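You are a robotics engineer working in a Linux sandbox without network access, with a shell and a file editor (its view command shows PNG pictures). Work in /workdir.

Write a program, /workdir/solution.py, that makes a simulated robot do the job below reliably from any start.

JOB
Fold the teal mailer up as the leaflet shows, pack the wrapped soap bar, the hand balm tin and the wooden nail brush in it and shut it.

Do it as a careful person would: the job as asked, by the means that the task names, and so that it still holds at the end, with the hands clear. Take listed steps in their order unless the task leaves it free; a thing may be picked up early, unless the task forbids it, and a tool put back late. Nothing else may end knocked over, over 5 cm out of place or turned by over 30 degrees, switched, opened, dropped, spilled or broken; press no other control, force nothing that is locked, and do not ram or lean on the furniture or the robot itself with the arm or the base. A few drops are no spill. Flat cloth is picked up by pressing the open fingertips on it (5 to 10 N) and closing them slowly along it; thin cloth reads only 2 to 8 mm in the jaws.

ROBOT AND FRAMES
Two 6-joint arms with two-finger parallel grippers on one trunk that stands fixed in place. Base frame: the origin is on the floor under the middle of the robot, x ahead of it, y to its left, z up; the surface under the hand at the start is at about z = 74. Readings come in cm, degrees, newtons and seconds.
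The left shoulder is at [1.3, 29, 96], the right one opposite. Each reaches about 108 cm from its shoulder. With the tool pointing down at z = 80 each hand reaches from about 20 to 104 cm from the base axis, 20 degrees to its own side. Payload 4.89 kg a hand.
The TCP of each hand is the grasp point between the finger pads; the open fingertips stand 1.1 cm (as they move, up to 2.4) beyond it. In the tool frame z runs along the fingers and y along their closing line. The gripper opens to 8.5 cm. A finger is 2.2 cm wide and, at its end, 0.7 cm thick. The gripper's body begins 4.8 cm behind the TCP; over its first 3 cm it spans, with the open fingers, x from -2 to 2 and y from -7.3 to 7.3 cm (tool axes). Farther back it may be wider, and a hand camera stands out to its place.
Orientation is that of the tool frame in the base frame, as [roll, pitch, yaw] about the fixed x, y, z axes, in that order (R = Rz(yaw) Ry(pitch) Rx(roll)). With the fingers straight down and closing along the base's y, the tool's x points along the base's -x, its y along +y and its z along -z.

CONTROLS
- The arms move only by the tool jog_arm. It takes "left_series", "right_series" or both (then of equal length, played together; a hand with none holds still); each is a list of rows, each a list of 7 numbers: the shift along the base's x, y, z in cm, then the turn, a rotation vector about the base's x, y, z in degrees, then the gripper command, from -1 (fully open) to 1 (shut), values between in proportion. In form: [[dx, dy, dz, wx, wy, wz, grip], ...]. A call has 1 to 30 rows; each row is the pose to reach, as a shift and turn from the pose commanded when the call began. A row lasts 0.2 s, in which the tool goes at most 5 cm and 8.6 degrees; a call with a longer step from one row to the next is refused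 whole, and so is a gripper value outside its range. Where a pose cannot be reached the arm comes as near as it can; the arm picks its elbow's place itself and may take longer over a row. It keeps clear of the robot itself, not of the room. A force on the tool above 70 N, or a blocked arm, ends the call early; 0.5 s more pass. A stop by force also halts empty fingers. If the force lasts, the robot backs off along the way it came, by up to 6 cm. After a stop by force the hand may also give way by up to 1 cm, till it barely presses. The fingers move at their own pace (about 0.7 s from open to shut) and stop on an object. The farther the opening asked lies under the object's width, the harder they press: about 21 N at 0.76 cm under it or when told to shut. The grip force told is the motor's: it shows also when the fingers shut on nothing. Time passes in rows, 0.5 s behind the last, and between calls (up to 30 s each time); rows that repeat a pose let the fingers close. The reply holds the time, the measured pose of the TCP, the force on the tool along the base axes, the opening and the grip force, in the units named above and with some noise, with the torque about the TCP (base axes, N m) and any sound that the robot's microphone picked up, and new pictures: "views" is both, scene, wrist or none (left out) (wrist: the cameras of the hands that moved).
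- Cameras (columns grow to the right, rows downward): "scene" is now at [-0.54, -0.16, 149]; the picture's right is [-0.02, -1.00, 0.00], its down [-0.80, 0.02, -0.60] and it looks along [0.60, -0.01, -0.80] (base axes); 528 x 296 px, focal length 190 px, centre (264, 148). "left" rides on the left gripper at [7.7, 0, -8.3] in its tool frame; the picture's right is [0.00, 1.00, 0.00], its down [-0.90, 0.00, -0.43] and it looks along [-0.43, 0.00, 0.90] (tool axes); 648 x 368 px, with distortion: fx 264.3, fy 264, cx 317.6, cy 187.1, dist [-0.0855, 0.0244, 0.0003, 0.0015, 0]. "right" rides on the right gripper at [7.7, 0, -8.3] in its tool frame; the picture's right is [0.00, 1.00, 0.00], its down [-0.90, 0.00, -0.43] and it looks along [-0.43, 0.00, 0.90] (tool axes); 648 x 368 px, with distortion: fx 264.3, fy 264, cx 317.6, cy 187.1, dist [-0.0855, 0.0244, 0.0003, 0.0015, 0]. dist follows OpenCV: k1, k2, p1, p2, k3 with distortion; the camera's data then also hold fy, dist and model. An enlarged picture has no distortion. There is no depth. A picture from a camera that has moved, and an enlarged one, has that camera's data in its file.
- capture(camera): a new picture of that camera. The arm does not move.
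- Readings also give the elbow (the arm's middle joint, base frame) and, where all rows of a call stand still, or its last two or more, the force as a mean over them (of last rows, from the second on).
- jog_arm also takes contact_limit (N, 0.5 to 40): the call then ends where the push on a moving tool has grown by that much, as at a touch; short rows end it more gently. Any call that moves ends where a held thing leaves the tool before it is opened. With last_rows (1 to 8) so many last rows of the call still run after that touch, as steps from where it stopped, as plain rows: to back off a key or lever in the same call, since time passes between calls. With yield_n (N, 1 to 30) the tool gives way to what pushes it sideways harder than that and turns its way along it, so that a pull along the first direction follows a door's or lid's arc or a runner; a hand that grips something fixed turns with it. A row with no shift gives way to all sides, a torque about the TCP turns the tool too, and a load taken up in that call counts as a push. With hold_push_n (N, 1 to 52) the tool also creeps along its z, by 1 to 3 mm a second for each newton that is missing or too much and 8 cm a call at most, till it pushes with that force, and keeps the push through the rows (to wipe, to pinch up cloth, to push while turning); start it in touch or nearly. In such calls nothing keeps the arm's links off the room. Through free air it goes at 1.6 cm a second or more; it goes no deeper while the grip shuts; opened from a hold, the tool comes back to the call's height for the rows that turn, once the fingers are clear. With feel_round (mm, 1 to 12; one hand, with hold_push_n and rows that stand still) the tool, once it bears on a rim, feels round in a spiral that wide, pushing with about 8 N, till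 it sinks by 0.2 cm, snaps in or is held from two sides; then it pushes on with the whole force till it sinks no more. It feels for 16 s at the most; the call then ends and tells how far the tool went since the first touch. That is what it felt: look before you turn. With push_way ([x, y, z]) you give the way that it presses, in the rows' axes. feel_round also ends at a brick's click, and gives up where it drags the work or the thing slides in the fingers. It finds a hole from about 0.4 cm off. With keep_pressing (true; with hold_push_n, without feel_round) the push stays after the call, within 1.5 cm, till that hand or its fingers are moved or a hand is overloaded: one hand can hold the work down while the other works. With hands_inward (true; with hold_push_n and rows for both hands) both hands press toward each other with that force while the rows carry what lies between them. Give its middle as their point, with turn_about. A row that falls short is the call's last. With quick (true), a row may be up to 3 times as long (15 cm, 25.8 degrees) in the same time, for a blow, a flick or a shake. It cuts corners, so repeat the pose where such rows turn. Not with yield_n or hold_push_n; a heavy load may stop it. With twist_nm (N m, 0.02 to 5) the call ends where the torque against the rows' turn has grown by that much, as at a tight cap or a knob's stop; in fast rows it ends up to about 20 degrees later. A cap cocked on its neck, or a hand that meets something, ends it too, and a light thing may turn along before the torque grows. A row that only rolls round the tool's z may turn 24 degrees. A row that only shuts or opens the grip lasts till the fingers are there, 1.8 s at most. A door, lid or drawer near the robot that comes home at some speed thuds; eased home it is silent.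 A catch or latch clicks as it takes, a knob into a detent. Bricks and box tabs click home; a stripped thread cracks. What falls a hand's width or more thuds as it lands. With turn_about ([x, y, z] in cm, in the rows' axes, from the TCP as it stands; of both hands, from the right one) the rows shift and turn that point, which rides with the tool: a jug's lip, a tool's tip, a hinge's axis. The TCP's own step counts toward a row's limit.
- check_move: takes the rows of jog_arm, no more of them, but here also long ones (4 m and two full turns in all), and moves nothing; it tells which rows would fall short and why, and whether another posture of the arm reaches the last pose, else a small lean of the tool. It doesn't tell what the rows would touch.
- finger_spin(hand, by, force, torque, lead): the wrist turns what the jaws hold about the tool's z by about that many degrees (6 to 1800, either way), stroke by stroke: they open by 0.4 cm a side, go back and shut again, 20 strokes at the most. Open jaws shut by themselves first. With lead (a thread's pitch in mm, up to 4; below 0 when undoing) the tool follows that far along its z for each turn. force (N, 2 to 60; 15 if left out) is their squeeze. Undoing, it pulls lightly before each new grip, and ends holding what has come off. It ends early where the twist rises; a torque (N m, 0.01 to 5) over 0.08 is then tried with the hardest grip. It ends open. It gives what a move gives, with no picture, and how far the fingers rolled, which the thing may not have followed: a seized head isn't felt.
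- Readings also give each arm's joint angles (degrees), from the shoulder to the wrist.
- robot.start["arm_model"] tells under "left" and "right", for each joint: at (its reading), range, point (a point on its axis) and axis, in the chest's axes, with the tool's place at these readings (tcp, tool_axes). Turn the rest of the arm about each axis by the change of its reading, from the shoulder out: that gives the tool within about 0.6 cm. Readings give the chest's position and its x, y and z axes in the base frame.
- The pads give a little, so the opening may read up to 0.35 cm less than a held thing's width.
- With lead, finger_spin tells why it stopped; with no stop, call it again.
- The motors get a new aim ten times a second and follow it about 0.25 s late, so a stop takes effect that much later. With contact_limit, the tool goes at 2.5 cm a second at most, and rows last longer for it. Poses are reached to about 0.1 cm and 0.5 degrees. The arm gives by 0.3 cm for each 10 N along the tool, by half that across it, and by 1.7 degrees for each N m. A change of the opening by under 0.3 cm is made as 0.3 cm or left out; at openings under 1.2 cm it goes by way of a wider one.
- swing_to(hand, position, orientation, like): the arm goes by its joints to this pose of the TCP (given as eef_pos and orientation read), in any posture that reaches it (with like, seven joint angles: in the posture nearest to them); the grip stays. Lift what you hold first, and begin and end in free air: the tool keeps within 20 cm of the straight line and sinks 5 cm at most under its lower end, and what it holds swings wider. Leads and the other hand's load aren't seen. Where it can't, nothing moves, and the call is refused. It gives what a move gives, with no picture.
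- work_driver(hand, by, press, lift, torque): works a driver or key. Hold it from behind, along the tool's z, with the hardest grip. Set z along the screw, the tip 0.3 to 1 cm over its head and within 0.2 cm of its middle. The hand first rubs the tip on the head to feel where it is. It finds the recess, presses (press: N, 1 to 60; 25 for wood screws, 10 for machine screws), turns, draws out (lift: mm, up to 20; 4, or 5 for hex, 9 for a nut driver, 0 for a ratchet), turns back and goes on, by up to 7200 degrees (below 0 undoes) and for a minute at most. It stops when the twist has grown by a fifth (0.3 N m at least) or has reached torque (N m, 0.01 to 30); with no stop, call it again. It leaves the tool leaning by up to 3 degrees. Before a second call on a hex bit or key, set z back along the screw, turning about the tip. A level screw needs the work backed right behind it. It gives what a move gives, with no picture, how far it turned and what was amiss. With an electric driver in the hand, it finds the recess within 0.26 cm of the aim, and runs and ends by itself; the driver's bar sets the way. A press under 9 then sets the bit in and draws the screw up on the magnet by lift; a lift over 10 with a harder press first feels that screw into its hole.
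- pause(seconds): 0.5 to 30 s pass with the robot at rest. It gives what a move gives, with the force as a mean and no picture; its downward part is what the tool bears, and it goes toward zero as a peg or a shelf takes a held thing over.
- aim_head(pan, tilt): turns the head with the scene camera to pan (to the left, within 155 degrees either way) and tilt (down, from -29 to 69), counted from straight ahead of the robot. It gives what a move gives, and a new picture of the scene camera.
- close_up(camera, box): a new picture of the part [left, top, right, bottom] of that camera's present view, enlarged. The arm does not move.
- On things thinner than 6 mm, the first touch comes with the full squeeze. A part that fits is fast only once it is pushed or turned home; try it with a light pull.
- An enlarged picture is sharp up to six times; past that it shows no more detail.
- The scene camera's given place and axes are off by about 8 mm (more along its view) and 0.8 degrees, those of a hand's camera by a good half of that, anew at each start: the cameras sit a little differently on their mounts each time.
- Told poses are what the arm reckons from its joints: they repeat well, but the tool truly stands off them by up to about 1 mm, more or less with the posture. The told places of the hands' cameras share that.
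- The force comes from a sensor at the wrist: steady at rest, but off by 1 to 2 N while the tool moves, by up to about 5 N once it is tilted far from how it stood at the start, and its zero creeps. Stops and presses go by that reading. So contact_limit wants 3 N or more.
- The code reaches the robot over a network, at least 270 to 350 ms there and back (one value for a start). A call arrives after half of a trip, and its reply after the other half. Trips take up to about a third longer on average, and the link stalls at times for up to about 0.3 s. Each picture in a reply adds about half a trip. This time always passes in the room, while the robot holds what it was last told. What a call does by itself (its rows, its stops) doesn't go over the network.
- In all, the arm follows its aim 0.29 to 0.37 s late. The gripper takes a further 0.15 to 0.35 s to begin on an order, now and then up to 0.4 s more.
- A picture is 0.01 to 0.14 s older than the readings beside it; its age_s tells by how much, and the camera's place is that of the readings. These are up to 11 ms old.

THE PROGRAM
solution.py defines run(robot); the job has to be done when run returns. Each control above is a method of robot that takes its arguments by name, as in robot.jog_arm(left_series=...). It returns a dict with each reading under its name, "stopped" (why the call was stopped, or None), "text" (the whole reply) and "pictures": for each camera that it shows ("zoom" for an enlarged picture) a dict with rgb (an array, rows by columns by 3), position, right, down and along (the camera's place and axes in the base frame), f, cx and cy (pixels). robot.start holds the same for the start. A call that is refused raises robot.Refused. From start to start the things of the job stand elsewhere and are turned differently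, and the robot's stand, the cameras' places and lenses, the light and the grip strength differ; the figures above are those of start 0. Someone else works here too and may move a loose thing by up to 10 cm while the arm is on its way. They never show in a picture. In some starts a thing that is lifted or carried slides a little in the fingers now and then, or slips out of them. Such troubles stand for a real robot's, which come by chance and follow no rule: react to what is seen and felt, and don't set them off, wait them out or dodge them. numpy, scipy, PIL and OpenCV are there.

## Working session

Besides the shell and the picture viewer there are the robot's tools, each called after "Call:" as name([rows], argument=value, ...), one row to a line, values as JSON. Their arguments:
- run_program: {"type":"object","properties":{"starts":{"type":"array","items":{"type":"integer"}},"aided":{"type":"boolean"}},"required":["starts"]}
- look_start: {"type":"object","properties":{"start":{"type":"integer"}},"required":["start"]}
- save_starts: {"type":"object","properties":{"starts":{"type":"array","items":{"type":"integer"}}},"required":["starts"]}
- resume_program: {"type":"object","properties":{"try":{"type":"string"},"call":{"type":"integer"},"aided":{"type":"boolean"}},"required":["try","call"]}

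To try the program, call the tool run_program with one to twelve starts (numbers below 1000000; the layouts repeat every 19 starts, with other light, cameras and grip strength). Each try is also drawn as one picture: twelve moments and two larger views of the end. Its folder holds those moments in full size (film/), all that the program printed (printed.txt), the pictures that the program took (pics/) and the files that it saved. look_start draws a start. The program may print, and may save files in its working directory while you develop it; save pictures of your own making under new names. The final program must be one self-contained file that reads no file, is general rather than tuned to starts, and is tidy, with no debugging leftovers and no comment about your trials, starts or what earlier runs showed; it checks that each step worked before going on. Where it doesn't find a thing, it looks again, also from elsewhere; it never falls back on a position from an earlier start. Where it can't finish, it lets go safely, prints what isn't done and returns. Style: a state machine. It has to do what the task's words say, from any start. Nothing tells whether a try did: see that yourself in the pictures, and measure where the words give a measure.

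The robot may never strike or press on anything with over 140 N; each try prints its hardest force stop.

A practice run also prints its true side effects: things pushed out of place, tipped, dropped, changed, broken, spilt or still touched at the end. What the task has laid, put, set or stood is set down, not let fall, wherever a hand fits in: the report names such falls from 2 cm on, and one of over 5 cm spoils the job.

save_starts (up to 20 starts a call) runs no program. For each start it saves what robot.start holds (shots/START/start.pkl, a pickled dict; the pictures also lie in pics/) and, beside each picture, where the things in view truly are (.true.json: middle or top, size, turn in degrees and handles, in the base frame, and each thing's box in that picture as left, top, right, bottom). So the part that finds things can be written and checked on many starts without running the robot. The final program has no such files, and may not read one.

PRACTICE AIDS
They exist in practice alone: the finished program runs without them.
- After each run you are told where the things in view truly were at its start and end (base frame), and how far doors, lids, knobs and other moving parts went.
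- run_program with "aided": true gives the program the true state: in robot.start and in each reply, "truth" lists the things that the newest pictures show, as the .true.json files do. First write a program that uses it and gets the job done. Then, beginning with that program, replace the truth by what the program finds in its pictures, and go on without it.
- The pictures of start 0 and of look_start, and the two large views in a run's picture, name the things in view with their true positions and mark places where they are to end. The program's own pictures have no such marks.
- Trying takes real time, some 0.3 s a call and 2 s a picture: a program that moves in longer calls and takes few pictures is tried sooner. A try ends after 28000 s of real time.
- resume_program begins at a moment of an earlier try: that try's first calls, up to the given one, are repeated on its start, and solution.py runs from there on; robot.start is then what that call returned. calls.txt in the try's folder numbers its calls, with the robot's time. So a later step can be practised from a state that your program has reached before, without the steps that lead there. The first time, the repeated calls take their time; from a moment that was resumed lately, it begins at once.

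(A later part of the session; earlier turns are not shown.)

Call:
run_program(starts=[12], aided=true)

```text
start 12: the program crashed; ended at 42 s after 20 calls; force stops 1, the hardest at 79 N; side effects: none; picture: runs/028_start12/film.png
truly, at the start (base frame, cm): teal mailer middle [53.2, 3.0, 74.1], turned -87.0 degrees; wrapped soap bar middle [43.5, 34.6, 75.0], turned -22.0 degrees; teal mailer inside top [53.6, 3.0, 74.3], turned -87.0 degrees; hand balm tin middle [64.5, -27.9, 74.9], turned 95.0 degrees; wooden nail brush middle [45.6, -28.2, 75.0], turned -145.0 degrees; teal mailer left inner wall middle [52.1, 24.2, 74.1], turned to 0.0 degrees (shut 90.0, open 0.0); teal mailer left wall top middle [52.2, 20.7, 74.1], turned to 0.0 degrees (shut 90.0, open 0.0); teal mailer left back ear middle [62.2, 17.0, 74.1], turned to 0.0 degrees (shut 90.0, open 0.0); teal mailer left outer wall middle [52.4, 17.1, 74.1], turned to 0.0 degrees (shut 90.0, open 0.0); teal mailer left lid wing middle [72.3, 16.2, 74.1], turned to 0.0 degrees (shut 90.0, open 0.0); teal mailer left front ear middle [42.7, 16.0, 74.1], turned to -0.0 degrees (shut 90.0, open 0.0); teal mailer right inner wall middle [54.3, -18.2, 74.1], turned to 0.0 degrees (shut 90.0, open 0.0); leaflet middle [87.0, -32.5, 87.3], turned -94.0 degrees; teal mailer right wall top middle [54.1, -14.7, 74.1], turned to 0.0 degrees (shut 90.0, open 0.0); teal mailer back wall middle [63.1, 3.5, 74.1], turned to -0.0 degrees (shut 90.0, open 0.0); teal mailer right outer wall middle [53.9, -11.1, 74.1], turned to 0.0 degrees (shut 90.0, open 0.0)
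truly, at the end (base frame, cm): teal mailer middle [55.3, 3.3, 74.2], turned -87.0 degrees; wrapped soap bar middle [43.5, 34.6, 75.0], turned -22.0 degrees; teal mailer inside top [55.7, 3.4, 74.3], turned -87.0 degrees; hand balm tin middle [64.5, -27.9, 74.9], turned 95.0 degrees; wooden nail brush middle [45.6, -28.2, 75.0], turned -145.0 degrees; teal mailer back wall middle [65.2, 3.9, 74.1], turned to -0.0 degrees (shut 90.0, open 0.0); teal mailer front wall middle [45.5, 2.7, 74.2], turned to 0.2 degrees (shut 90.0, open 0.0); teal mailer right outer wall middle [56.2, -10.7, 74.2], turned to 0.0 degrees (shut 90.0, open 0.0); teal mailer right back ear middle [65.9, -9.6, 74.2], turned to 0.0 degrees (shut 90.0, open 0.0); teal mailer left outer wall middle [54.5, 17.4, 74.2], turned to 0.1 degrees (shut 90.0, open 0.0); teal mailer left back ear middle [64.3, 17.4, 74.2], turned to 0.1 degrees (shut 90.0, open 0.0); teal mailer lid middle [74.9, 4.5, 74.2], turned to 0.0 degrees (shut 90.0, open 0.0); teal mailer left front ear middle [44.8, 16.2, 74.2], turned to 1.4 degrees (shut 90.0, open 0.0); teal mailer right wall top middle [56.4, -14.3, 74.2], turned to -0.0 degrees (shut 90.0, open 0.0); teal mailer left wall top middle [54.3, 21.0, 74.2], turned to -0.0 degrees (shut 90.0, open 0.0); teal mailer right front ear middle [46.4, -10.7, 74.2], turned to 0.9 degrees (shut 90.0, open 0.0)
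truly, parts that move: teal mailer left inner wall turns from 90 (shut) to 0 (open) degrees: 0 at the start, 0 to 0 on the way, 0 at the end; teal mailer left wall top turns from 90 (shut) to 0 (open) degrees: 0 at the start, 0 to 0 on the way, -0 at the end; teal mailer left back ear turns from 90 (shut) to 0 (open) degrees: 0 at the start, 0 to 0.1 on the way, 0.1 at the end; teal mailer left outer wall turns from 90 (shut) to 0 (open) degrees: 0 at the start, 0 to 2 on the way, 0.1 at the end; teal mailer left lid wing turns from 90 (shut) to 0 (open) degrees: 0 at the start, 0 to 0 on the way, 0 at the end; teal mailer left front ear turns from 90 (shut) to 0 (open) degrees: -0 at the start, -0 to 1.4 on the way, 1.4 at the end; teal mailer right inner wall turns from 90 (shut) to 0 (open) degrees: 0 at the start, 0 to 0 on the way, 0 at the end; teal mailer right wall top turns from 90 (shut) to 0 (open) degrees: 0 at the start, 0 to 0 on the way, -0 at the end
[1 t=0]  L [59.2 27.8 98.8] F[0. 0. 0.] w8.5 R [ 59.4 -35.3 101.1] F[0. 0. 0.] w8.5
        [53.2, 3.0, 74.1] -87.0 0
      hold -0.08252568783191805 [-6.93 -5.65 17.95]
      edge felt at [ 0.07 -0.03  0.05] [-3.51  0.27  0.52] [-7.72 -6.01 23.64]
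[9 t=19] under L [-11.8   0.1   1.9] F[-5. -1.  2.] w6.5 R [8.2 0.  0.6] F[-3. -4. 23.] w8.5
       front=4 back=12 outerL=2 outerR=2 [53.6, 3.1, 75.5] -87.0 12
      hold -0.09252568783190895 [-6.66 -5.61 18.83]
[13 t=26] rocked L [-11.7   0.2   1.9] F[-1. -0.  3.] w6.5 R [2.2 0.  0.6] F[-7. -6. 19.] w8.5
       fearL=1 fearR=1 [55.3, 3.3, 74.1] -87.0 0
[16 t=33] over L [-2.7  0.1  1.9] F[-1. -0.  3.] w6.5 R [2.3 0.  0.6] F[-9. -6. 25.] w8.5
       fearL=1 fearR=1 [55.3, 3.3, 74.1] -87.0 0
[19 t=39] front done L [-11.8  -0.1  11.1] F[-0. -0.  3.] w6.5 R [ 2.2 -0.   1.9] F[-1. -2. -2.] w8.5
       fearL=1 fearR=1 [55.3, 3.3, 74.2] -87.0 0
      # 20 STOP stopped in row 7 (right hand): the force on the tool passed its limit at 79 N (the readings are from after the stop) (hand on the other arm); the commanded pose is now the measured one
Traceback (most recent call last):
  File "solution.py", line 475, in run
    F.back_wall(); DBG('back done')
    ~~~~~~~~~~~^^
  File "solution.py", line 409, in back_wall
    hands.move({RIGHT: [moved(spot, 8 * EZ), moved(spot, 0.3 * EZ, wait=1)],
    ~~~~~~~~~~^^^^^^^^^^^^^^^^^^^^^^^^^^^^^^^^^^^^^^^^^^^^^^^^^^^^^^^^^^^^^^
  File "solution.py", line 252, in move
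    raise Setback(f"a move ended early: {stopped or 'out of reach'}")
<run_path>.Setback: a move ended early: stopped in row 7 (right hand): the force on the tool passed its limit at 79 N (the readings are from after the stop) (hand on the other arm); the commanded pose is now the measured one
```

```bash
cd /workdir; wc -l src/* dev/*.py
```

```text
   63 src/10_base.py
   67 src/20_model.py
  144 src/30_hands.py
  158 src/50_fold.py
   91 dev/chk.py
   17 dev/e1.py
   24 dev/e2.py
   20 dev/e3.py
   25 dev/e4.py
   34 dev/e5.py
   21 dev/e6.py
   31 dev/e7.py
   31 dev/e8.py
   17 dev/e9.py
   15 dev/geo.py
   27 dev/kin.py
   84 dev/lib0.py
   13 dev/mont.py
   37 dev/shim.py
   17 dev/t1.py
   19 dev/t2.py
    9 dev/tab.py
   16 dev/top.py
    6 dev/x1.py
   29 dev/x2.py
 1015 total
```

```bash
cd /workdir; cat src/10_base.py src/20_model.py src/30_hands.py
```

```text
"""Fold a roll-end mailer from its flat blank, pack three things in it and shut it.

Lengths are in cm, angles in degrees, forces in newtons.  The box frame has its
origin on the table under the middle of the base panel, X towards the lid, Y to the left.
"""
from collections import namedtuple

import cv2
import numpy as np
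from scipy import ndimage
from scipy.optimize import least_squares
from scipy.spatial.transform import Rotation

EX, EY, EZ = np.eye(3)
LEFT, RIGHT = 1, -1
HAND = {LEFT: "left", RIGHT: "right"}


class Setback(Exception):
    """A step did not go as planned; the hands withdraw and the scene is looked at again."""


class GiveUp(Exception):
    """The job cannot be finished."""


# ---------------------------------------------------------------- geometry

def vec(*values):
    return np.array(values, float)


def unit(v):
    v = np.asarray(v, float)
    return v / np.linalg.norm(v)


def rot(axis, degrees):
    x, y, z = unit(axis)
    k = np.array([[0, -z, y], [z, 0, -x], [-y, x, 0]])
    a = np.radians(degrees)
    return np.eye(3) + np.sin(a) * k + (1 - np.cos(a)) * k @ k


def aim(fingers, camera):
    """Tool orientation with the fingers along one direction and the camera towards another."""
    z = unit(fingers)
    x = unit(np.asarray(camera, float) - z * np.dot(camera, z))
    return np.c_[x, np.cross(z, x), z]


def bearing(degrees):
    return vec(np.cos(np.radians(degrees)), np.sin(np.radians(degrees)), 0)


def lean(towards, degrees):
    """Rotation that tips the top of an upright thing towards a level direction."""
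    return rot(np.cross(EZ, towards), degrees)


def wrap(degrees, period=360.0):
    return (degrees + period / 2) % period - period / 2


# ---------------------------------------------------------------- the mailer

CARD = 0.31
BASE_X, BASE_Y = 6.65, 10.83
WALL_Y, FRONT_X = 10.5, 13.1
LID_X, LID_Y, TUCK_X, TUCK_END = 13.12, 9.69, 26.1, 31.95
WING_END, EAR_END = 15.2, 16.5
TOP_Y, INNER_Y, INNER_END = 17.33, 18.01, 24.2

Panel = namedtuple("Panel", "parent hinge outward outline")


def _panels():
    def across(half):
        return half + [(x, -y) for x, y in half[::-1]]

    notch = [(-FRONT_X + 1.1 * np.sin(a), 1.1 * np.cos(a)) for a in (0, 0.6, 1.2)]
    corner = [(TUCK_END - 2.2 + 2.2 * np.sin(a), 7.0 + 2.2 * np.cos(a)) for a in np.linspace(0, np.pi / 2, 4)]
    panels = {
        "base": Panel(None, None, None, across([(-BASE_X, BASE_Y), (BASE_X, BASE_Y)])),
        "front": Panel("base", -BASE_X * EX, -EX, across([(-BASE_X, WALL_Y), (-FRONT_X, WALL_Y)] + notch)),
        "back": Panel("base", BASE_X * EX, EX, across([(BASE_X, WALL_Y), (LID_X, WALL_Y)])),
        "lid": Panel("back", LID_X * EX, EX, across([(LID_X, LID_Y), (TUCK_X, LID_Y)])),
        "tuck": Panel("lid", TUCK_X * EX, EX, across([(TUCK_X, 9.2)] + corner)),
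    }
    ear = [(6.9, WALL_Y), (6.95, EAR_END), (11.35, EAR_END), (12.65, 14.15), (12.95, WALL_Y)]
    wing = [(13.4, LID_Y), (13.55, 10.6), (14.2, 11.8), (15.2, 12.9), (16.8, 14.1),
            (18.7, WING_END), (23.5, WING_END), (25.35, LID_Y)]
    sides = {
        "front ear": ("front", WALL_Y, [(-x, y) for x, y in ear]),
        "back ear": ("back", WALL_Y, ear),
        "wing": ("lid", LID_Y, wing),
        "outer": ("base", BASE_Y, [(-6.8, BASE_Y), (-6.8, TOP_Y), (6.8, TOP_Y), (6.8, BASE_Y)]),
        "top": ("outer", TOP_Y, [(-6.8, TOP_Y), (-6.8, INNER_Y), (6.8, INNER_Y), (6.8, TOP_Y)]),
        "inner": ("top", INNER_Y, [(-6.4, INNER_Y), (-6.1, INNER_END), (6.1, INNER_END), (6.4, INNER_Y)]),
    }
    for side in HAND:
        for name, (parent, y, outline) in sides.items():
            panels[name, side] = Panel((parent, side) if parent in sides else parent, side * y * EY,
                                       side * EY, [(x, side * y) for x, y in outline])
    return panels


PANELS = _panels()
HINGES = [name for name in PANELS if name != "base"]


def fold_frames(angles):
    """For each panel, the rotation and shift that take it from the flat blank to its folded place."""
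    frames = {"base": (np.eye(3), np.zeros(3))}
    for name in HINGES:
        panel = PANELS[name]
        R, t = frames[panel.parent]
        if angles.get(name):
            pivot = panel.hinge + EZ * CARD / 2
            turn = rot(np.cross(panel.outward, EZ), angles[name])
            R, t = R @ turn, t + R @ (pivot - turn @ pivot)
        frames[name] = R, t
    return frames


def outside_of(name, x, y, angles):
    """A point of the flat blank on a panel's outer face once folded, and the normal into that face."""
    R, t = fold_frames(angles)[name]
    return R @ vec(x, y, 0) + t, R[:, 2]


# ---------------------------------------------------------------- the hands

OPEN = 8.53
PAD_X, PAD_Y = 1.1, 0.65

# tip: middle between the fingertips; pace: cm a row on the way here; wait: rows to stay
Pose = namedtuple("Pose", "tip R width pace wait", defaults=(4.0, 0))


def reach(width):
    """How far the fingertips stand beyond the TCP at this opening."""
    return np.sqrt(5.75 ** 2 - (3.7 - (OPEN - width) / 2) ** 2) - 3.3


def moved(pose, shift=0.0, pace=4.0, wait=0, **changes):
    return pose._replace(tip=pose.tip + shift, pace=pace, wait=wait, **changes)


def touching(point, into, R, width, pace=4.0, wait=0, finger=None):
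    """The pose in which the fingertips touch a plane at a point, coming along its normal."""
    span = PAD_X * np.sign(np.round(R[:, 0] @ into, 3)) * R[:, 0]
    if finger is None:
        finger = np.sign(np.round(R[:, 1] @ into, 3))
    return Pose(point - span - finger * (width / 2 + 0.4) * R[:, 1], R, width, pace, wait)


class Hands:
    """Moves both hands through poses that are given in a work frame."""

    def __init__(self, robot):
        self.robot = robot
        self.reply = robot.start
        self.origin, self.axes = np.zeros(3), np.eye(3)
        self.goal = {}
        self.width = {side: self.opening(side) for side in HAND}
        for side in HAND:
            self.resync(side)

    def call(self, name, **arguments):
        try:
            reply = getattr(self.robot, name)(**arguments)
        except self.robot.Refused as refusal:
            raise Setback(f"{name} was refused: {refusal}")
        if "left_eef_pos" in reply:
            self.reply = reply
        return reply

    def use_frame(self, origin, heading):
        self.origin, self.axes = np.asarray(origin, float), rot(EZ, heading)

    def _tool(self, side):
        turn = Rotation.from_euler("xyz", self.reply[HAND[side] + "_orientation"], degrees=True)
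        return np.array(self.reply[HAND[side] + "_eef_pos"]), turn.as_matrix()

    def _in_frame(self, tcp, R, width):
        return Pose(self.axes.T @ (tcp + R[:, 2] * reach(width) - self.origin), self.axes.T @ R, width)

    def _in_base(self, pose):
        R = self.axes @ pose.R
        return self.origin + self.axes @ pose.tip - R[:, 2] * reach(pose.width), R

    def resync(self, side):
        self.goal[side] = self._tool(side)

    def opening(self, side):
        return float(np.clip(self.reply[HAND[side] + "_width"], 0, OPEN))

    def pose(self, side):
        """The pose that the hand was last told."""
        return self._in_frame(*self.goal[side], self.width[side])

    def measured(self, side):
        return self._in_frame(*self._tool(side), self.opening(side))

    def force(self, side):
        name = HAND[side]
        return self.axes.T @ np.array(self.reply.get(name + "_mean force", self.reply[name + "_contact_force"]))

    def _steps(self, side, path):
        steps, last = [], self.pose(side)
        for pose in path:
            turn = Rotation.from_matrix(pose.R @ last.R.T).as_rotvec()
            way = max(np.linalg.norm(pose.tip - last.tip) / pose.pace, np.degrees(np.linalg.norm(turn)) / 8.0,
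                      np.linalg.norm(self._in_base(pose)[0] - self._in_base(last)[0]) / 4.5)
            count = max(1, int(np.ceil(way - 1e-6)))
            for share in np.arange(1, count + 1) / count:
                steps.append(Pose(last.tip + share * (pose.tip - last.tip),
                                  Rotation.from_rotvec(share * turn).as_matrix() @ last.R,
                                  last.width + share * (pose.width - last.width)))
            steps += steps[-1:] * pose.wait
            last = pose
        return steps

    def _rows(self, side, steps):
        tcp0, R0 = self.goal[side]
        rows = []
        for pose in steps:
            tcp, R = self._in_base(pose)
            turn = Rotation.from_matrix(R @ R0.T).as_rotvec(degrees=True)
            rows.append([*map(float, tcp - tcp0), *map(float, turn), float(np.clip(1 - 2 * pose.width / OPEN, -1, 1))])
        return rows

    def move(self, paths, **options):
        """Plays a list of poses for each given hand.  Tells whether a touch ended the move."""
        steps = {side: self._steps(side, path) for side, path in paths.items()}
        count = max(map(len, steps.values()))
        steps = {side: path + path[-1:] * (count - len(path)) for side, path in steps.items()}
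        for first in range(0, count, 30):
            part = {side: path[first:first + 30] for side, path in steps.items()}
            series = {HAND[side] + "_series": self._rows(side, path) for side, path in part.items()}
            stopped = self.call("jog_arm", **series, **options)["stopped"]
            short = False
            for side, path in part.items():
                self.goal[side], self.width[side] = self._in_base(path[-1]), path[-1].width
                short |= np.linalg.norm(self._tool(side)[0] - self.goal[side][0]) > 2.2
            if stopped or short:
                for side in part:
                    self.resync(side)
                if stopped and "contact_limit" in options:
                    return True
                raise Setback(f"a move ended early: {stopped or 'out of reach'}")
        return False

    def feel(self, side, way, limit=3.0, pace=0.25):
        """Goes along a way till the hand touches something.  Tells whether it did."""
        return self.move({side: [moved(self.pose(side), way, pace)]}, contact_limit=limit)

    def press(self, side, newtons, way=-EZ, rows=5, then=()):
        """Presses along a way, also through some further poses, and keeps the push after the call."""
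        self.move({side: [moved(self.pose(side), wait=rows), *then]}, hold_push_n=newtons, keep_pressing=True,
                  push_way=[float(v) for v in self.axes @ way])
        self.resync(side)

    def lift(self, side, height=2.5):
        """Ends a press."""
        self.resync(side)
        above = moved(self.pose(side), height * EZ, 1.0, 1)
        try:
            self.move({side: [above]})
        except Setback:
            self.move({side: [above]})
        self.resync(side)
```

```bash
cd /workdir; cat src/50_fold.py dev/shim.py dev/x1.py dev/chk.py dev/mont.py dev/mk.sh
```

```text
# ---------------------------------------------------------------- folding

OVERFOLD = 138.0
DWELL = 3.0


def leaning(side, degrees):
    """A hand that leans out to its own side, its camera uppermost, its fingers spread along X."""
    return lean(side * EY, degrees) @ aim(-EZ, -side * EY)


UPRIGHT = aim(-EZ, -EX)


class Grab:
    """Where and how a hand meets the edge of a flat flap.

    edge: the point for the first fingertip; along: the way from it to the second one;
    rise: how far the first one lifts the edge; drift: how the edge shifts while it is raised.
    """

    def __init__(self, edge, inward, along, upright, width, rise, drift, tilt):
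        self.edge, self.inward, self.along, self.upright = edge, inward, along, upright
        self.width, self.rise, self.drift, self.tilt = width, rise, drift, tilt
        span = width + PAD_Y
        face, towards = np.sign(upright[:, 0] @ inward), np.sign(upright[:, 1] @ along)
        self.yaw = np.degrees(0.4 / span) * np.sign(np.cross(EZ, along) @ inward)
        self.roll = np.degrees(np.arcsin((rise - 0.1) / span))
        self.first = vec(face * PAD_X, -towards * span / 2, 0)
        self.second = vec(face * PAD_X, towards * span / 2, 0.1 - rise)
        self.hover = self.pose(edge - 0.9 * inward + 0.7 * EZ, self.first, -1)

    def pose(self, point, on_finger, yaw, roll=0.0, tilt=0.0, pace=0.6):
        """The pose with a point of a finger at a place; yaw, roll and tilt are shares of the full angles."""
        R = (lean(-self.inward, tilt * self.tilt) @ rot(np.cross(EZ, self.along), roll * self.roll)
             @ rot(EZ, yaw * self.yaw) @ self.upright)
        return Pose(point - R @ on_finger, R, self.width, pace)


def swung(pose, contact, hinge, degrees, with_hand=False, pace=1.5):
    """The pose in which a point of contact has been carried round a hinge of the flat blank."""
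    panel = PANELS[hinge]
    turn = rot(np.cross(panel.outward, EZ), degrees)
    arrived = panel.hinge + turn @ (contact - panel.hinge)
    if not with_hand:
        turn = np.eye(3)
    return Pose(arrived + turn @ (pose.tip - contact), turn @ pose.R, pose.width, pace)


class Folder:
    """The two-handed moves that fold the mailer.  All poses are in the box frame."""

    def __init__(self, hands):
        self.hands = hands

    def standby(self, side):
        return Pose(vec(-6, side * 26, 20), UPRIGHT, OPEN)

    def hold_down(self, side, spot, newtons=20.0):
        """Presses with a hand that hovers over a spot, and checks that it bears on the card."""
        hands = self.hands
        hands.press(side, newtons)
        height = hands.measured(side).tip[2] - spot.tip[2]
        print('      hold',height,hands.force(side))
        if not -1.2 < height < 0.6 or hands.force(side)[2] < 0.5 * newtons:
            raise Setback(f"the holding hand presses with {hands.force(side)[2]:.0f} N at {height:.1f} cm")

    def get_under(self, side, grab):
        """Gets both fingertips under the edge of a flap that lies flat.

        The first fingertip is set against the cut edge and lifts it a little by friction as
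        the hand rolls; the second one, still on the table, then takes the edge on its face.
        Returns the pose at the end and the point at which the edge rests on the fingers.
        """
        hands = self.hands

        def now():
            pose = hands.measured(side)
            return pose.tip + pose.R @ grab.first

        if not hands.feel(side, -1.6 * EZ):
            raise Setback("the table was not felt beside the flap")
        hands.move({side: [grab.pose(grab.edge - 0.25 * grab.inward + now()[2] * EZ, grab.first, -1, pace=0.3)]})
        hands.press(side, 6.0, grab.inward, 7)
        start = now()
        print('      edge felt at',start-grab.edge,hands.force(side),hands.force(-side))
        if abs((start - grab.edge) @ grab.inward) > 1.2:
            raise Setback("the flap's edge was not felt")
        start += 0.1 * grab.inward
        roll = [grab.pose(start + k * grab.rise * EZ, grab.first, -1, k, pace=0.5) for k in (0, 0.33, 0.66, 1)]
        level = grab.pose(start + grab.rise * EZ, grab.first, 0, 1)
        taken = level.tip + level.R @ grab.second + 0.05 * grab.inward
        raised = taken + grab.drift + 1.7 * EZ
        last = grab.pose(raised, grab.second, 0, 0, 1)
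        hands.move({side: roll + [level, grab.pose(taken, grab.second, 1, 1),
                                  grab.pose(taken + 0.85 * EZ, grab.second, 1, 1, 0.5),
                                  grab.pose(raised, grab.second, 1, 1, 1), grab.pose(raised, grab.second, 1, 0, 1), last]})
        return last, raised

    def arc(self, panel, x, y, states, R, width, pace=2.0):
        """Poses that push on a point of a panel's outer face through a list of fold states."""
        return [touching(*outside_of(panel, x, y, angles), R, width, pace) for angles in states]

    def overfold(self, side, arc, seconds=DWELL):
        self.hands.move({side: arc})
        self.hands.call("pause", seconds=seconds)

    def front_wall(self):
        hands = self.hands
        behind, spot = (touching(vec(x, 0, CARD), -EZ, lean(EX, 20) @ UPRIGHT, OPEN) for x in (9.0, 3.2))
        grab = Grab(vec(-FRONT_X, -3.6, 0), EX, EY, UPRIGHT, 6.6, 1.4, 0.15 * EX, 38)
        hands.move({RIGHT: [moved(behind, 10 * EZ), moved(behind, 0.3 * EZ, wait=1)],
                    LEFT: [moved(grab.hover, 10 * EZ), moved(grab.hover, wait=1)]})
        self.hold_down(RIGHT, behind, 24)
        under, _ = self.get_under(LEFT, grab)
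        hands.move({LEFT: [moved(under, vec(0.9, 0, 0.5), 0.4)]})
        DBG('under')
        hands.lift(RIGHT, 1.8)
        hands.move({RIGHT: [moved(spot, 1.8 * EZ), moved(spot, 0.2 * EZ, 0.5)]})
        self.hold_down(RIGHT, spot, 26)
        DBG('rocked')
        arc = self.arc("front", -11.7, 0, [{"front": a} for a in np.linspace(45, OVERFOLD - 3, 8)], under.R, under.width)
        hands.move({LEFT: arc})
        hands.press(LEFT, 11, outside_of("front", 0, 0, {"front": OVERFOLD})[1], 14)
        DBG('over')
        back = arc[::-1][:7]
        hands.move({LEFT: back + [moved(back[-1], vec(-2, 0, 8))]})
        hands.lift(RIGHT)

    def back_wall(self):
        hands = self.hands
        spot = touching(vec(0.8, -3, CARD), -EZ, leaning(RIGHT, 35), OPEN)
        grab = Grab(vec(19.6, WING_END, 0), -EY, EX, leaning(LEFT, 0), 2.6, 1.1, vec(-0.25, 0.1, 0), 48)
        hands.move({RIGHT: [moved(spot, 8 * EZ), moved(spot, 0.3 * EZ, wait=1)],
                    LEFT: [moved(grab.hover, 12 * EZ), moved(grab.hover, wait=1)]})
        self.hold_down(RIGHT, spot, 34)
        under, contact = self.get_under(LEFT, grab)
        DBG('under')
        rise = [moved(swung(under, contact, "back", a, True), -inward * EY, 1.5)
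                for a, inward in ((8, 0.1), (16, 0.2), (24, 0.3), (34, 0.3), (46, 0.3))]
        hands.move({LEFT: rise})
        DBG('rise')
        hands.move({LEFT: rise[::-1][:4] + [moved(rise[1], 3 * EY)]})
        DBG('free')
        aside = touching(vec(0, -20.5, CARD), -EZ, leaning(RIGHT, 40), OPEN)
        hands.lift(RIGHT)
        R = lean(EX, 12) @ leaning(LEFT, 48)
        behind = lean(EX, 15) @ leaning(LEFT, 35)
        over = [self.arc("lid", x, y, [{"back": a}], turn, 0.0, 3.0)[0] for a, x, y, turn in
                ((8, 21.5, 19, R), (8, 21.5, 12.5, R), (25, 21.5, 12, R), (42, 21, 11.5, R), (58, 20.5, 11, R), (75, 20, 10, R), (90, 19, 9, behind),
                 (105, 17.5, 8, behind), (120, 16.5, 7, behind), (132, 16, 7, behind), (OVERFOLD + 2, 16, 7, behind))]
        hands.move({RIGHT: [moved(aside, 2.5 * EZ), moved(aside, 0.3 * EZ, wait=1)], LEFT: over[:1]})
        self.hold_down(RIGHT, aside)
        self.overfold(LEFT, over[1:])
        DBG('over')
        hands.move({LEFT: over[::-1][:7] + [moved(over[4], vec(2, 10, 2))]})
        hands.lift(RIGHT)

# ---------------------------------------------------------------- dev shim (truth)
np.set_printoptions(precision=2,suppress=True,linewidth=200)
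def tname(n):
    if isinstance(n,tuple): return 'teal mailer '+HAND[n[1]]+' '+{'wing':'lid wing','outer':'outer wall','top':'wall top','inner':'inner wall'}.get(n[0],n[0])
    return 'teal mailer '+{'front':'front wall','back':'back wall','tuck':'tuck flap'}.get(n,n)
def short(n): return (n[0].replace('front ','f').replace('back ','b')+'LR'[n[1]<0]) if isinstance(n,tuple) else n
class Dev:
    def __init__(s,robot):
        s.n=0; s.T={}; s.robot=robot; s.Refused=robot.Refused; s.start=robot.start; s.take(robot.start); s.sc=robot.start.get('pictures',{}).get('scene')
    def take(s,r):
        s.new={t['name']:t for t in r.get('truth') or []}; s.T.update(s.new); s.r=r
    def __getattr__(s,name):
        def f(**kw):
            s.n+=1; r=getattr(s.robot,name)(**kw); s.take(r)
            for l in r['text'].split('\n'):
                if any(k in l.lower() for k in('click','sound','heard','thud','short')): print('      #',s.n,l[:200])
            if r.get('stopped') and 'contact_limit' not in kw: print('      #',s.n,'STOP',r['stopped'])
            return r
        return f
    def angles(s): return {n:s.new[tname(n)]['now'] for n in HINGES if tname(n) in s.new}
    def snap(s,H,tag='',at=(3,0,6),half=30):
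        if s.sc is None: s.sc=H.call('capture',camera='scene')['pictures']['scene']
        p=s.sc; o=H.origin if H.origin[2] else np.array([*s.T['teal mailer']['centre'][:2],74])
        d=o+H.axes@np.array(at,float)-p['position']; z=d@p['along']; u=p['cx']+p['f']*(d@p['right'])/z; v=p['cy']+p['f']*(d@p['down'])/z; k=half*p['f']/z
        H.call('close_up',camera='scene',box=[int(u-k),int(v-k*.56),int(u+k),int(v+k*.56)]); s.say(H,tag)
    def say(s,H,tag=''):
        m=s.new.get('teal mailer')
        print(f"[{s.n} t={H.reply.get('time',0):.0f}] {tag}",*[f"{'LR'[k<0]} {np.round(H.measured(k).tip,1)} F{np.round(H.force(k),0)} w{H.opening(k):.1f}" for k in HAND])
        if m: print('      ',' '.join(f'{short(n)}={a:.0f}' for n,a in s.angles().items() if abs(a)>0.6),m['centre'],m['yaw'],m['tilt'])
    def frame(s,H):
        m=s.T['teal mailer']; c=np.array(m['centre'][:2]); hd=m['yaw']+90
        a,b=s.T.get(tname(('outer',1))),s.T.get(tname(('outer',-1)))
        if a and b:
            d=np.array(a['pivot'])-b['pivot']; h2=np.degrees(np.arctan2(-d[0],d[1]))
            if abs(wrap(h2-hd))<1: hd=np.clip(hd+wrap(h2-hd),hd-.5,hd+.5)
        H.use_frame([*c,73.93],hd)
def run(robot):
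    global DBG
    D=Dev(robot); H=Hands(D); D.snap(H); D.frame(H); F=Folder(H)
    DBG=lambda tag='',**k: D.snap(H,tag,**k)
    F.front_wall(); DBG('front done'); D.frame(H)
    F.back_wall(); DBG('back done')
"""offline clearance checker / renderer (dev only)"""
import sys,os,glob,numpy as np,cv2
sys.path.insert(0,'/workdir/dev')
import kin
np.set_printoptions(precision=2,suppress=True,linewidth=200)
def load(upto='99'):
    ns={}
    exec(compile(''.join(open(f).read() for f in sorted(glob.glob('/workdir/src/*.py')) if os.path.basename(f)[:2]<=upto),'src','exec'),ns); return ns
S=load('39'); globals().update({k:v for k,v in S.items() if not k.startswith('__')})
def _tipz(w):
    a=3.7-(8.53-w)/2; return 1.1+np.sqrt(5.75**2-a*a)-4.4
def gboxes(w):
    t=_tipz(w); B=[]
    def bx(n,x,y,z): B.append((n,np.array([np.mean(x),np.mean(y),np.mean(z)]),np.eye(3),np.abs([np.diff(x)[0],np.diff(y)[0],np.diff(z)[0]])/2))
    def bar(n,hx,a,b,r,s):
        a=np.array([0,s*a[0],a[1]]);b=np.array([0,s*b[0],b[1]]); d=unit(b-a); B.append((n,(a+b)/2,np.c_[EX,np.cross(d,EX),d],np.array([hx,r,np.linalg.norm(b-a)/2+r*.5])))
    for s in(1,-1):
        h=w/2
        bx('pad',(-1.1,1.1),(s*h,s*(h+.65)),(t-3.75,t))
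        bx('backing',(-.75,.75),(s*h,s*(h+1.3)),(t-3.75,t-.7))
        bar('follower',1.1,(h+.7,t-1.2),(h+2.45,t-5.1),.6,s)
        bar('spring',1.95,(h+.8,t-4.6),(1.3,-7.9),.6,s)
        bar('coupler',1.1,(h+2.45,t-5.1),(5.6+1.1*w/8.5,-6.6-2.2*w/8.5),.6,s)
        bar('driver',1.1,(5.6+1.1*w/8.5,-6.6-2.2*w/8.5),(3,-8.5),.6,s)
    bx('palm',(-2,2),(-3.75,3.75),(-7.8,-4.85)); bx('body',(-3.1,3.1),(-3.75,3.75),(-10.2,-7.8))
    bx('base',(-3.5,3.5),(-3.5,3.5),(-20,-10.2)); bx('xbox',(-6,-3.5),(-1.8,1.8),(-11.5,-7.6))
    bx('cam',(6.3,9.8),(-2.4,2.4),(-12.3,-7.8)); bx('mount',(3,8),(-1.5,1.5),(-13.5,-11))
    return B
def sdf_box(P,c,R,h):
    q=np.abs((P-c)@R)-h; return np.linalg.norm(np.maximum(q,0),axis=1)+np.minimum(q.max(1),0)
_pts={}
def panel_pts(n):
    if n not in _pts:
        o=np.array(PANELS[n].outline,np.float32); P=[]
        for a,b in zip(o,np.roll(o,-1,0)): P+=list(np.linspace(a,b,int(np.linalg.norm(b-a)/.3)+2))
        lo,hi=o.min(0),o.max(0)
        P+=[(x,y) for x in np.arange(lo[0],hi[0],.5) for y in np.arange(lo[1],hi[1],.5) if cv2.pointPolygonTest(o,(float(x),float(y)),False)>0]
        _pts[n]=np.c_[np.array(P),np.full(len(P),CARD/2)]
    return _pts[n]
def card(angles):
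    F=fold_frames(angles); return {n:panel_pts(n)@F[n][0].T+F[n][1] for n in PANELS}
CORN=np.array([[i,j,k] for i in(-1,1) for j in(-1,1) for k in(-1,1)])
def wboxes(pose):
    p,R,w=pose; return [(n,p+R@c,R@Q,h) for n,c,Q,h in gboxes(w)]
def clear(pose,angles,skip=(),C=None):
    """{(part,panel):dist} in the box frame"""
    C=C or card(angles); out={}
    for n,c,R,h in wboxes(pose):
        for k,P in C.items():
            if k in skip: continue
            d=sdf_box(P,c,R,h).min()-CARD/2; out[n,k]=min(out.get((n,k),99),d)
        out[n,'table']=min(out.get((n,'table'),99),((CORN*h)@R.T+c)[:,2].min())
    return out
def worst(d,k=4,drop=lambda part,panel:False): return [(a,b,round(float(v),2)) for (a,b),v in sorted(d.items(),key=lambda e:e[1]) if not drop(a,b)][:k]
G3=np.array([[i,j,k] for i in(-1,0,1) for j in(-1,0,1) for k in(-1,-.5,0,.5,1)])
def hands_gap(a,b):
    A,B=wboxes(a),wboxes(b); best=(99,)
    for X,Y in((A,B),(B,A)):
        P=np.vstack([(G3*h)@R.T+c for n,c,R,h in X]); names=np.repeat([x[0] for x in X],len(G3))
        for n,c,R,h in Y:
            d=sdf_box(P,c,R,h); i=d.argmin()
            if d[i]<best[0]: best=(round(float(d[i]),2),str(names[i]),n)
    return best
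ARMS=kin.arms(13); Q0={'left':[20,26,77,103,90,20],'right':[-8,4,100,105,90,-8]}
def joints(hand,pose,c=(53,5),q=None):
    q,ok=ARMS[hand].ik(pose[0]+[c[0],c[1],74],pose[1],Q0[hand] if q is None else q); return q,ok
def skeleton(hand,q,c=(53,5)):
    p,R,P,A=ARMS[hand].fk(q); return np.vstack([P,p-R[:,2]*14])-[c[0],c[1],74]
def render(angles,poses=(),eye=(-60,-35,50),at=(2,0,8),f=1000,size=(640,480),skel=()):
    z=unit(np.array(at,float)-eye); x=unit(np.cross(z,EZ if abs(z[2])<.99 else EX)); y=np.cross(z,x); Cm=np.c_[x,y,z]
    im=np.full((size[1],size[0],3),200,np.uint8); zb=np.zeros(im.shape[:2]); V,U=np.mgrid[:size[1],:size[0]]
    rays=np.stack([(U-size[0]/2)/f,(V-size[1]/2)/f,U*0+1.],-1)
    def poly(P,col):
        Q=(P-eye)@Cm; uv=Q[:,:2]/Q[:,2:]*f+np.array(size)/2
        n=sum(np.cross(a,b) for a,b in zip(Q,np.roll(Q,-1,0))); n=n/(np.linalg.norm(n)+1e-9)
        m=np.zeros(im.shape[:2],np.uint8); I=np.round(uv).astype(np.int32); cv2.fillPoly(m,[I],1); cv2.polylines(m,[I],True,2)
        k=m>0; iz=(rays[k]@n)/(Q[0]@n+1e-9); iz=np.clip(iz,1/Q[:,2].max(),1/Q[:,2].min()); ok=iz>zb[k]
        c=np.array(col)*(.55+.45*abs(n@unit([.3,.6,.7]))); cc=np.where(m[k][:,None]==2,c*.4,c)
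        t=im[k]; t[ok]=cc[ok]; im[k]=t; t=zb[k]; t[ok]=iz[ok]; zb[k]=t
    F=fold_frames(angles)
    for n,pn in PANELS.items(): poly(np.c_[np.array(pn.outline),np.full(len(pn.outline),CARD/2)]@F[n][0].T+F[n][1],(170,190,70))
    for i,ps in enumerate(poses):
        for n,c,R,h in wboxes(ps):
            W=(CORN*h)@R.T+c
            for fc in((0,1,3,2),(4,5,7,6),(0,1,5,4),(2,3,7,6),(0,2,6,4),(1,3,7,5)): poly(W[list(fc)],(60,60,230) if n=='pad' else (60,200,230) if n=='cam' else [(160,140,140),(140,140,170)][i%2])
    for sk in skel:
        Q=(sk[2:]-eye)@Cm; cv2.polylines(im,[np.round(Q[:,:2]/Q[:,2:]*f+np.array(size)/2).astype(np.int32)],False,(200,0,0),3)
    return im
def sheet(ims,cols=3,fn='/workdir/dev/m.png'):
    ims=list(ims)+[ims[0]*0]*(-len(ims)%cols); cv2.imwrite(fn,np.vstack([np.hstack(ims[i:i+cols]) for i in range(0,len(ims),cols)]))
def tp(tip,R,w=0): return (np.array(tip,float)-R[:,2]*_tipz(w),R,w)
import sys,glob,os
from PIL import Image,ImageDraw
run=sorted(glob.glob('/workdir/runs/*'),key=os.path.getmtime)[-1] if sys.argv[1]=='last' else glob.glob('/workdir/runs/'+sys.argv[1]+'*')[0]
pat=sys.argv[2] if len(sys.argv)>2 else 'zoom'
fs=[f for f in sorted(glob.glob(run+'/pics/*.png')) if any(p in os.path.basename(f) for p in pat.split(','))]
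if len(sys.argv)>3: fs=eval('fs['+sys.argv[3]+']')
cols=int(sys.argv[4]) if len(sys.argv)>4 else 3
sc=float(sys.argv[5]) if len(sys.argv)>5 else 1
w,h=int(528*sc),int(296*sc)
M=Image.new('RGB',(w*cols,h*((len(fs)+cols-1)//cols)))
for i,f in enumerate(fs):
    im=Image.open(f).convert('RGB').resize((w,h),Image.LANCZOS).point(lambda v:255*(v/255)**0.7); ImageDraw.Draw(im).text((3,3),os.path.basename(f),fill='yellow'); M.paste(im,(i%cols*w,i//cols*h))
M.save('/workdir/dev/m.png'); print(run,len(fs))
#!/bin/bash
# usage: dev/mk.sh [experiment]  -> builds solution.py
cd /workdir
if [ -n "$1" ]; then cat src/*.py dev/shim.py dev/$1.py > solution.py; else cat src/*.py > solution.py; fi
python3 -c "import ast;ast.parse(open('solution.py').read())" && wc -l solution.py
```

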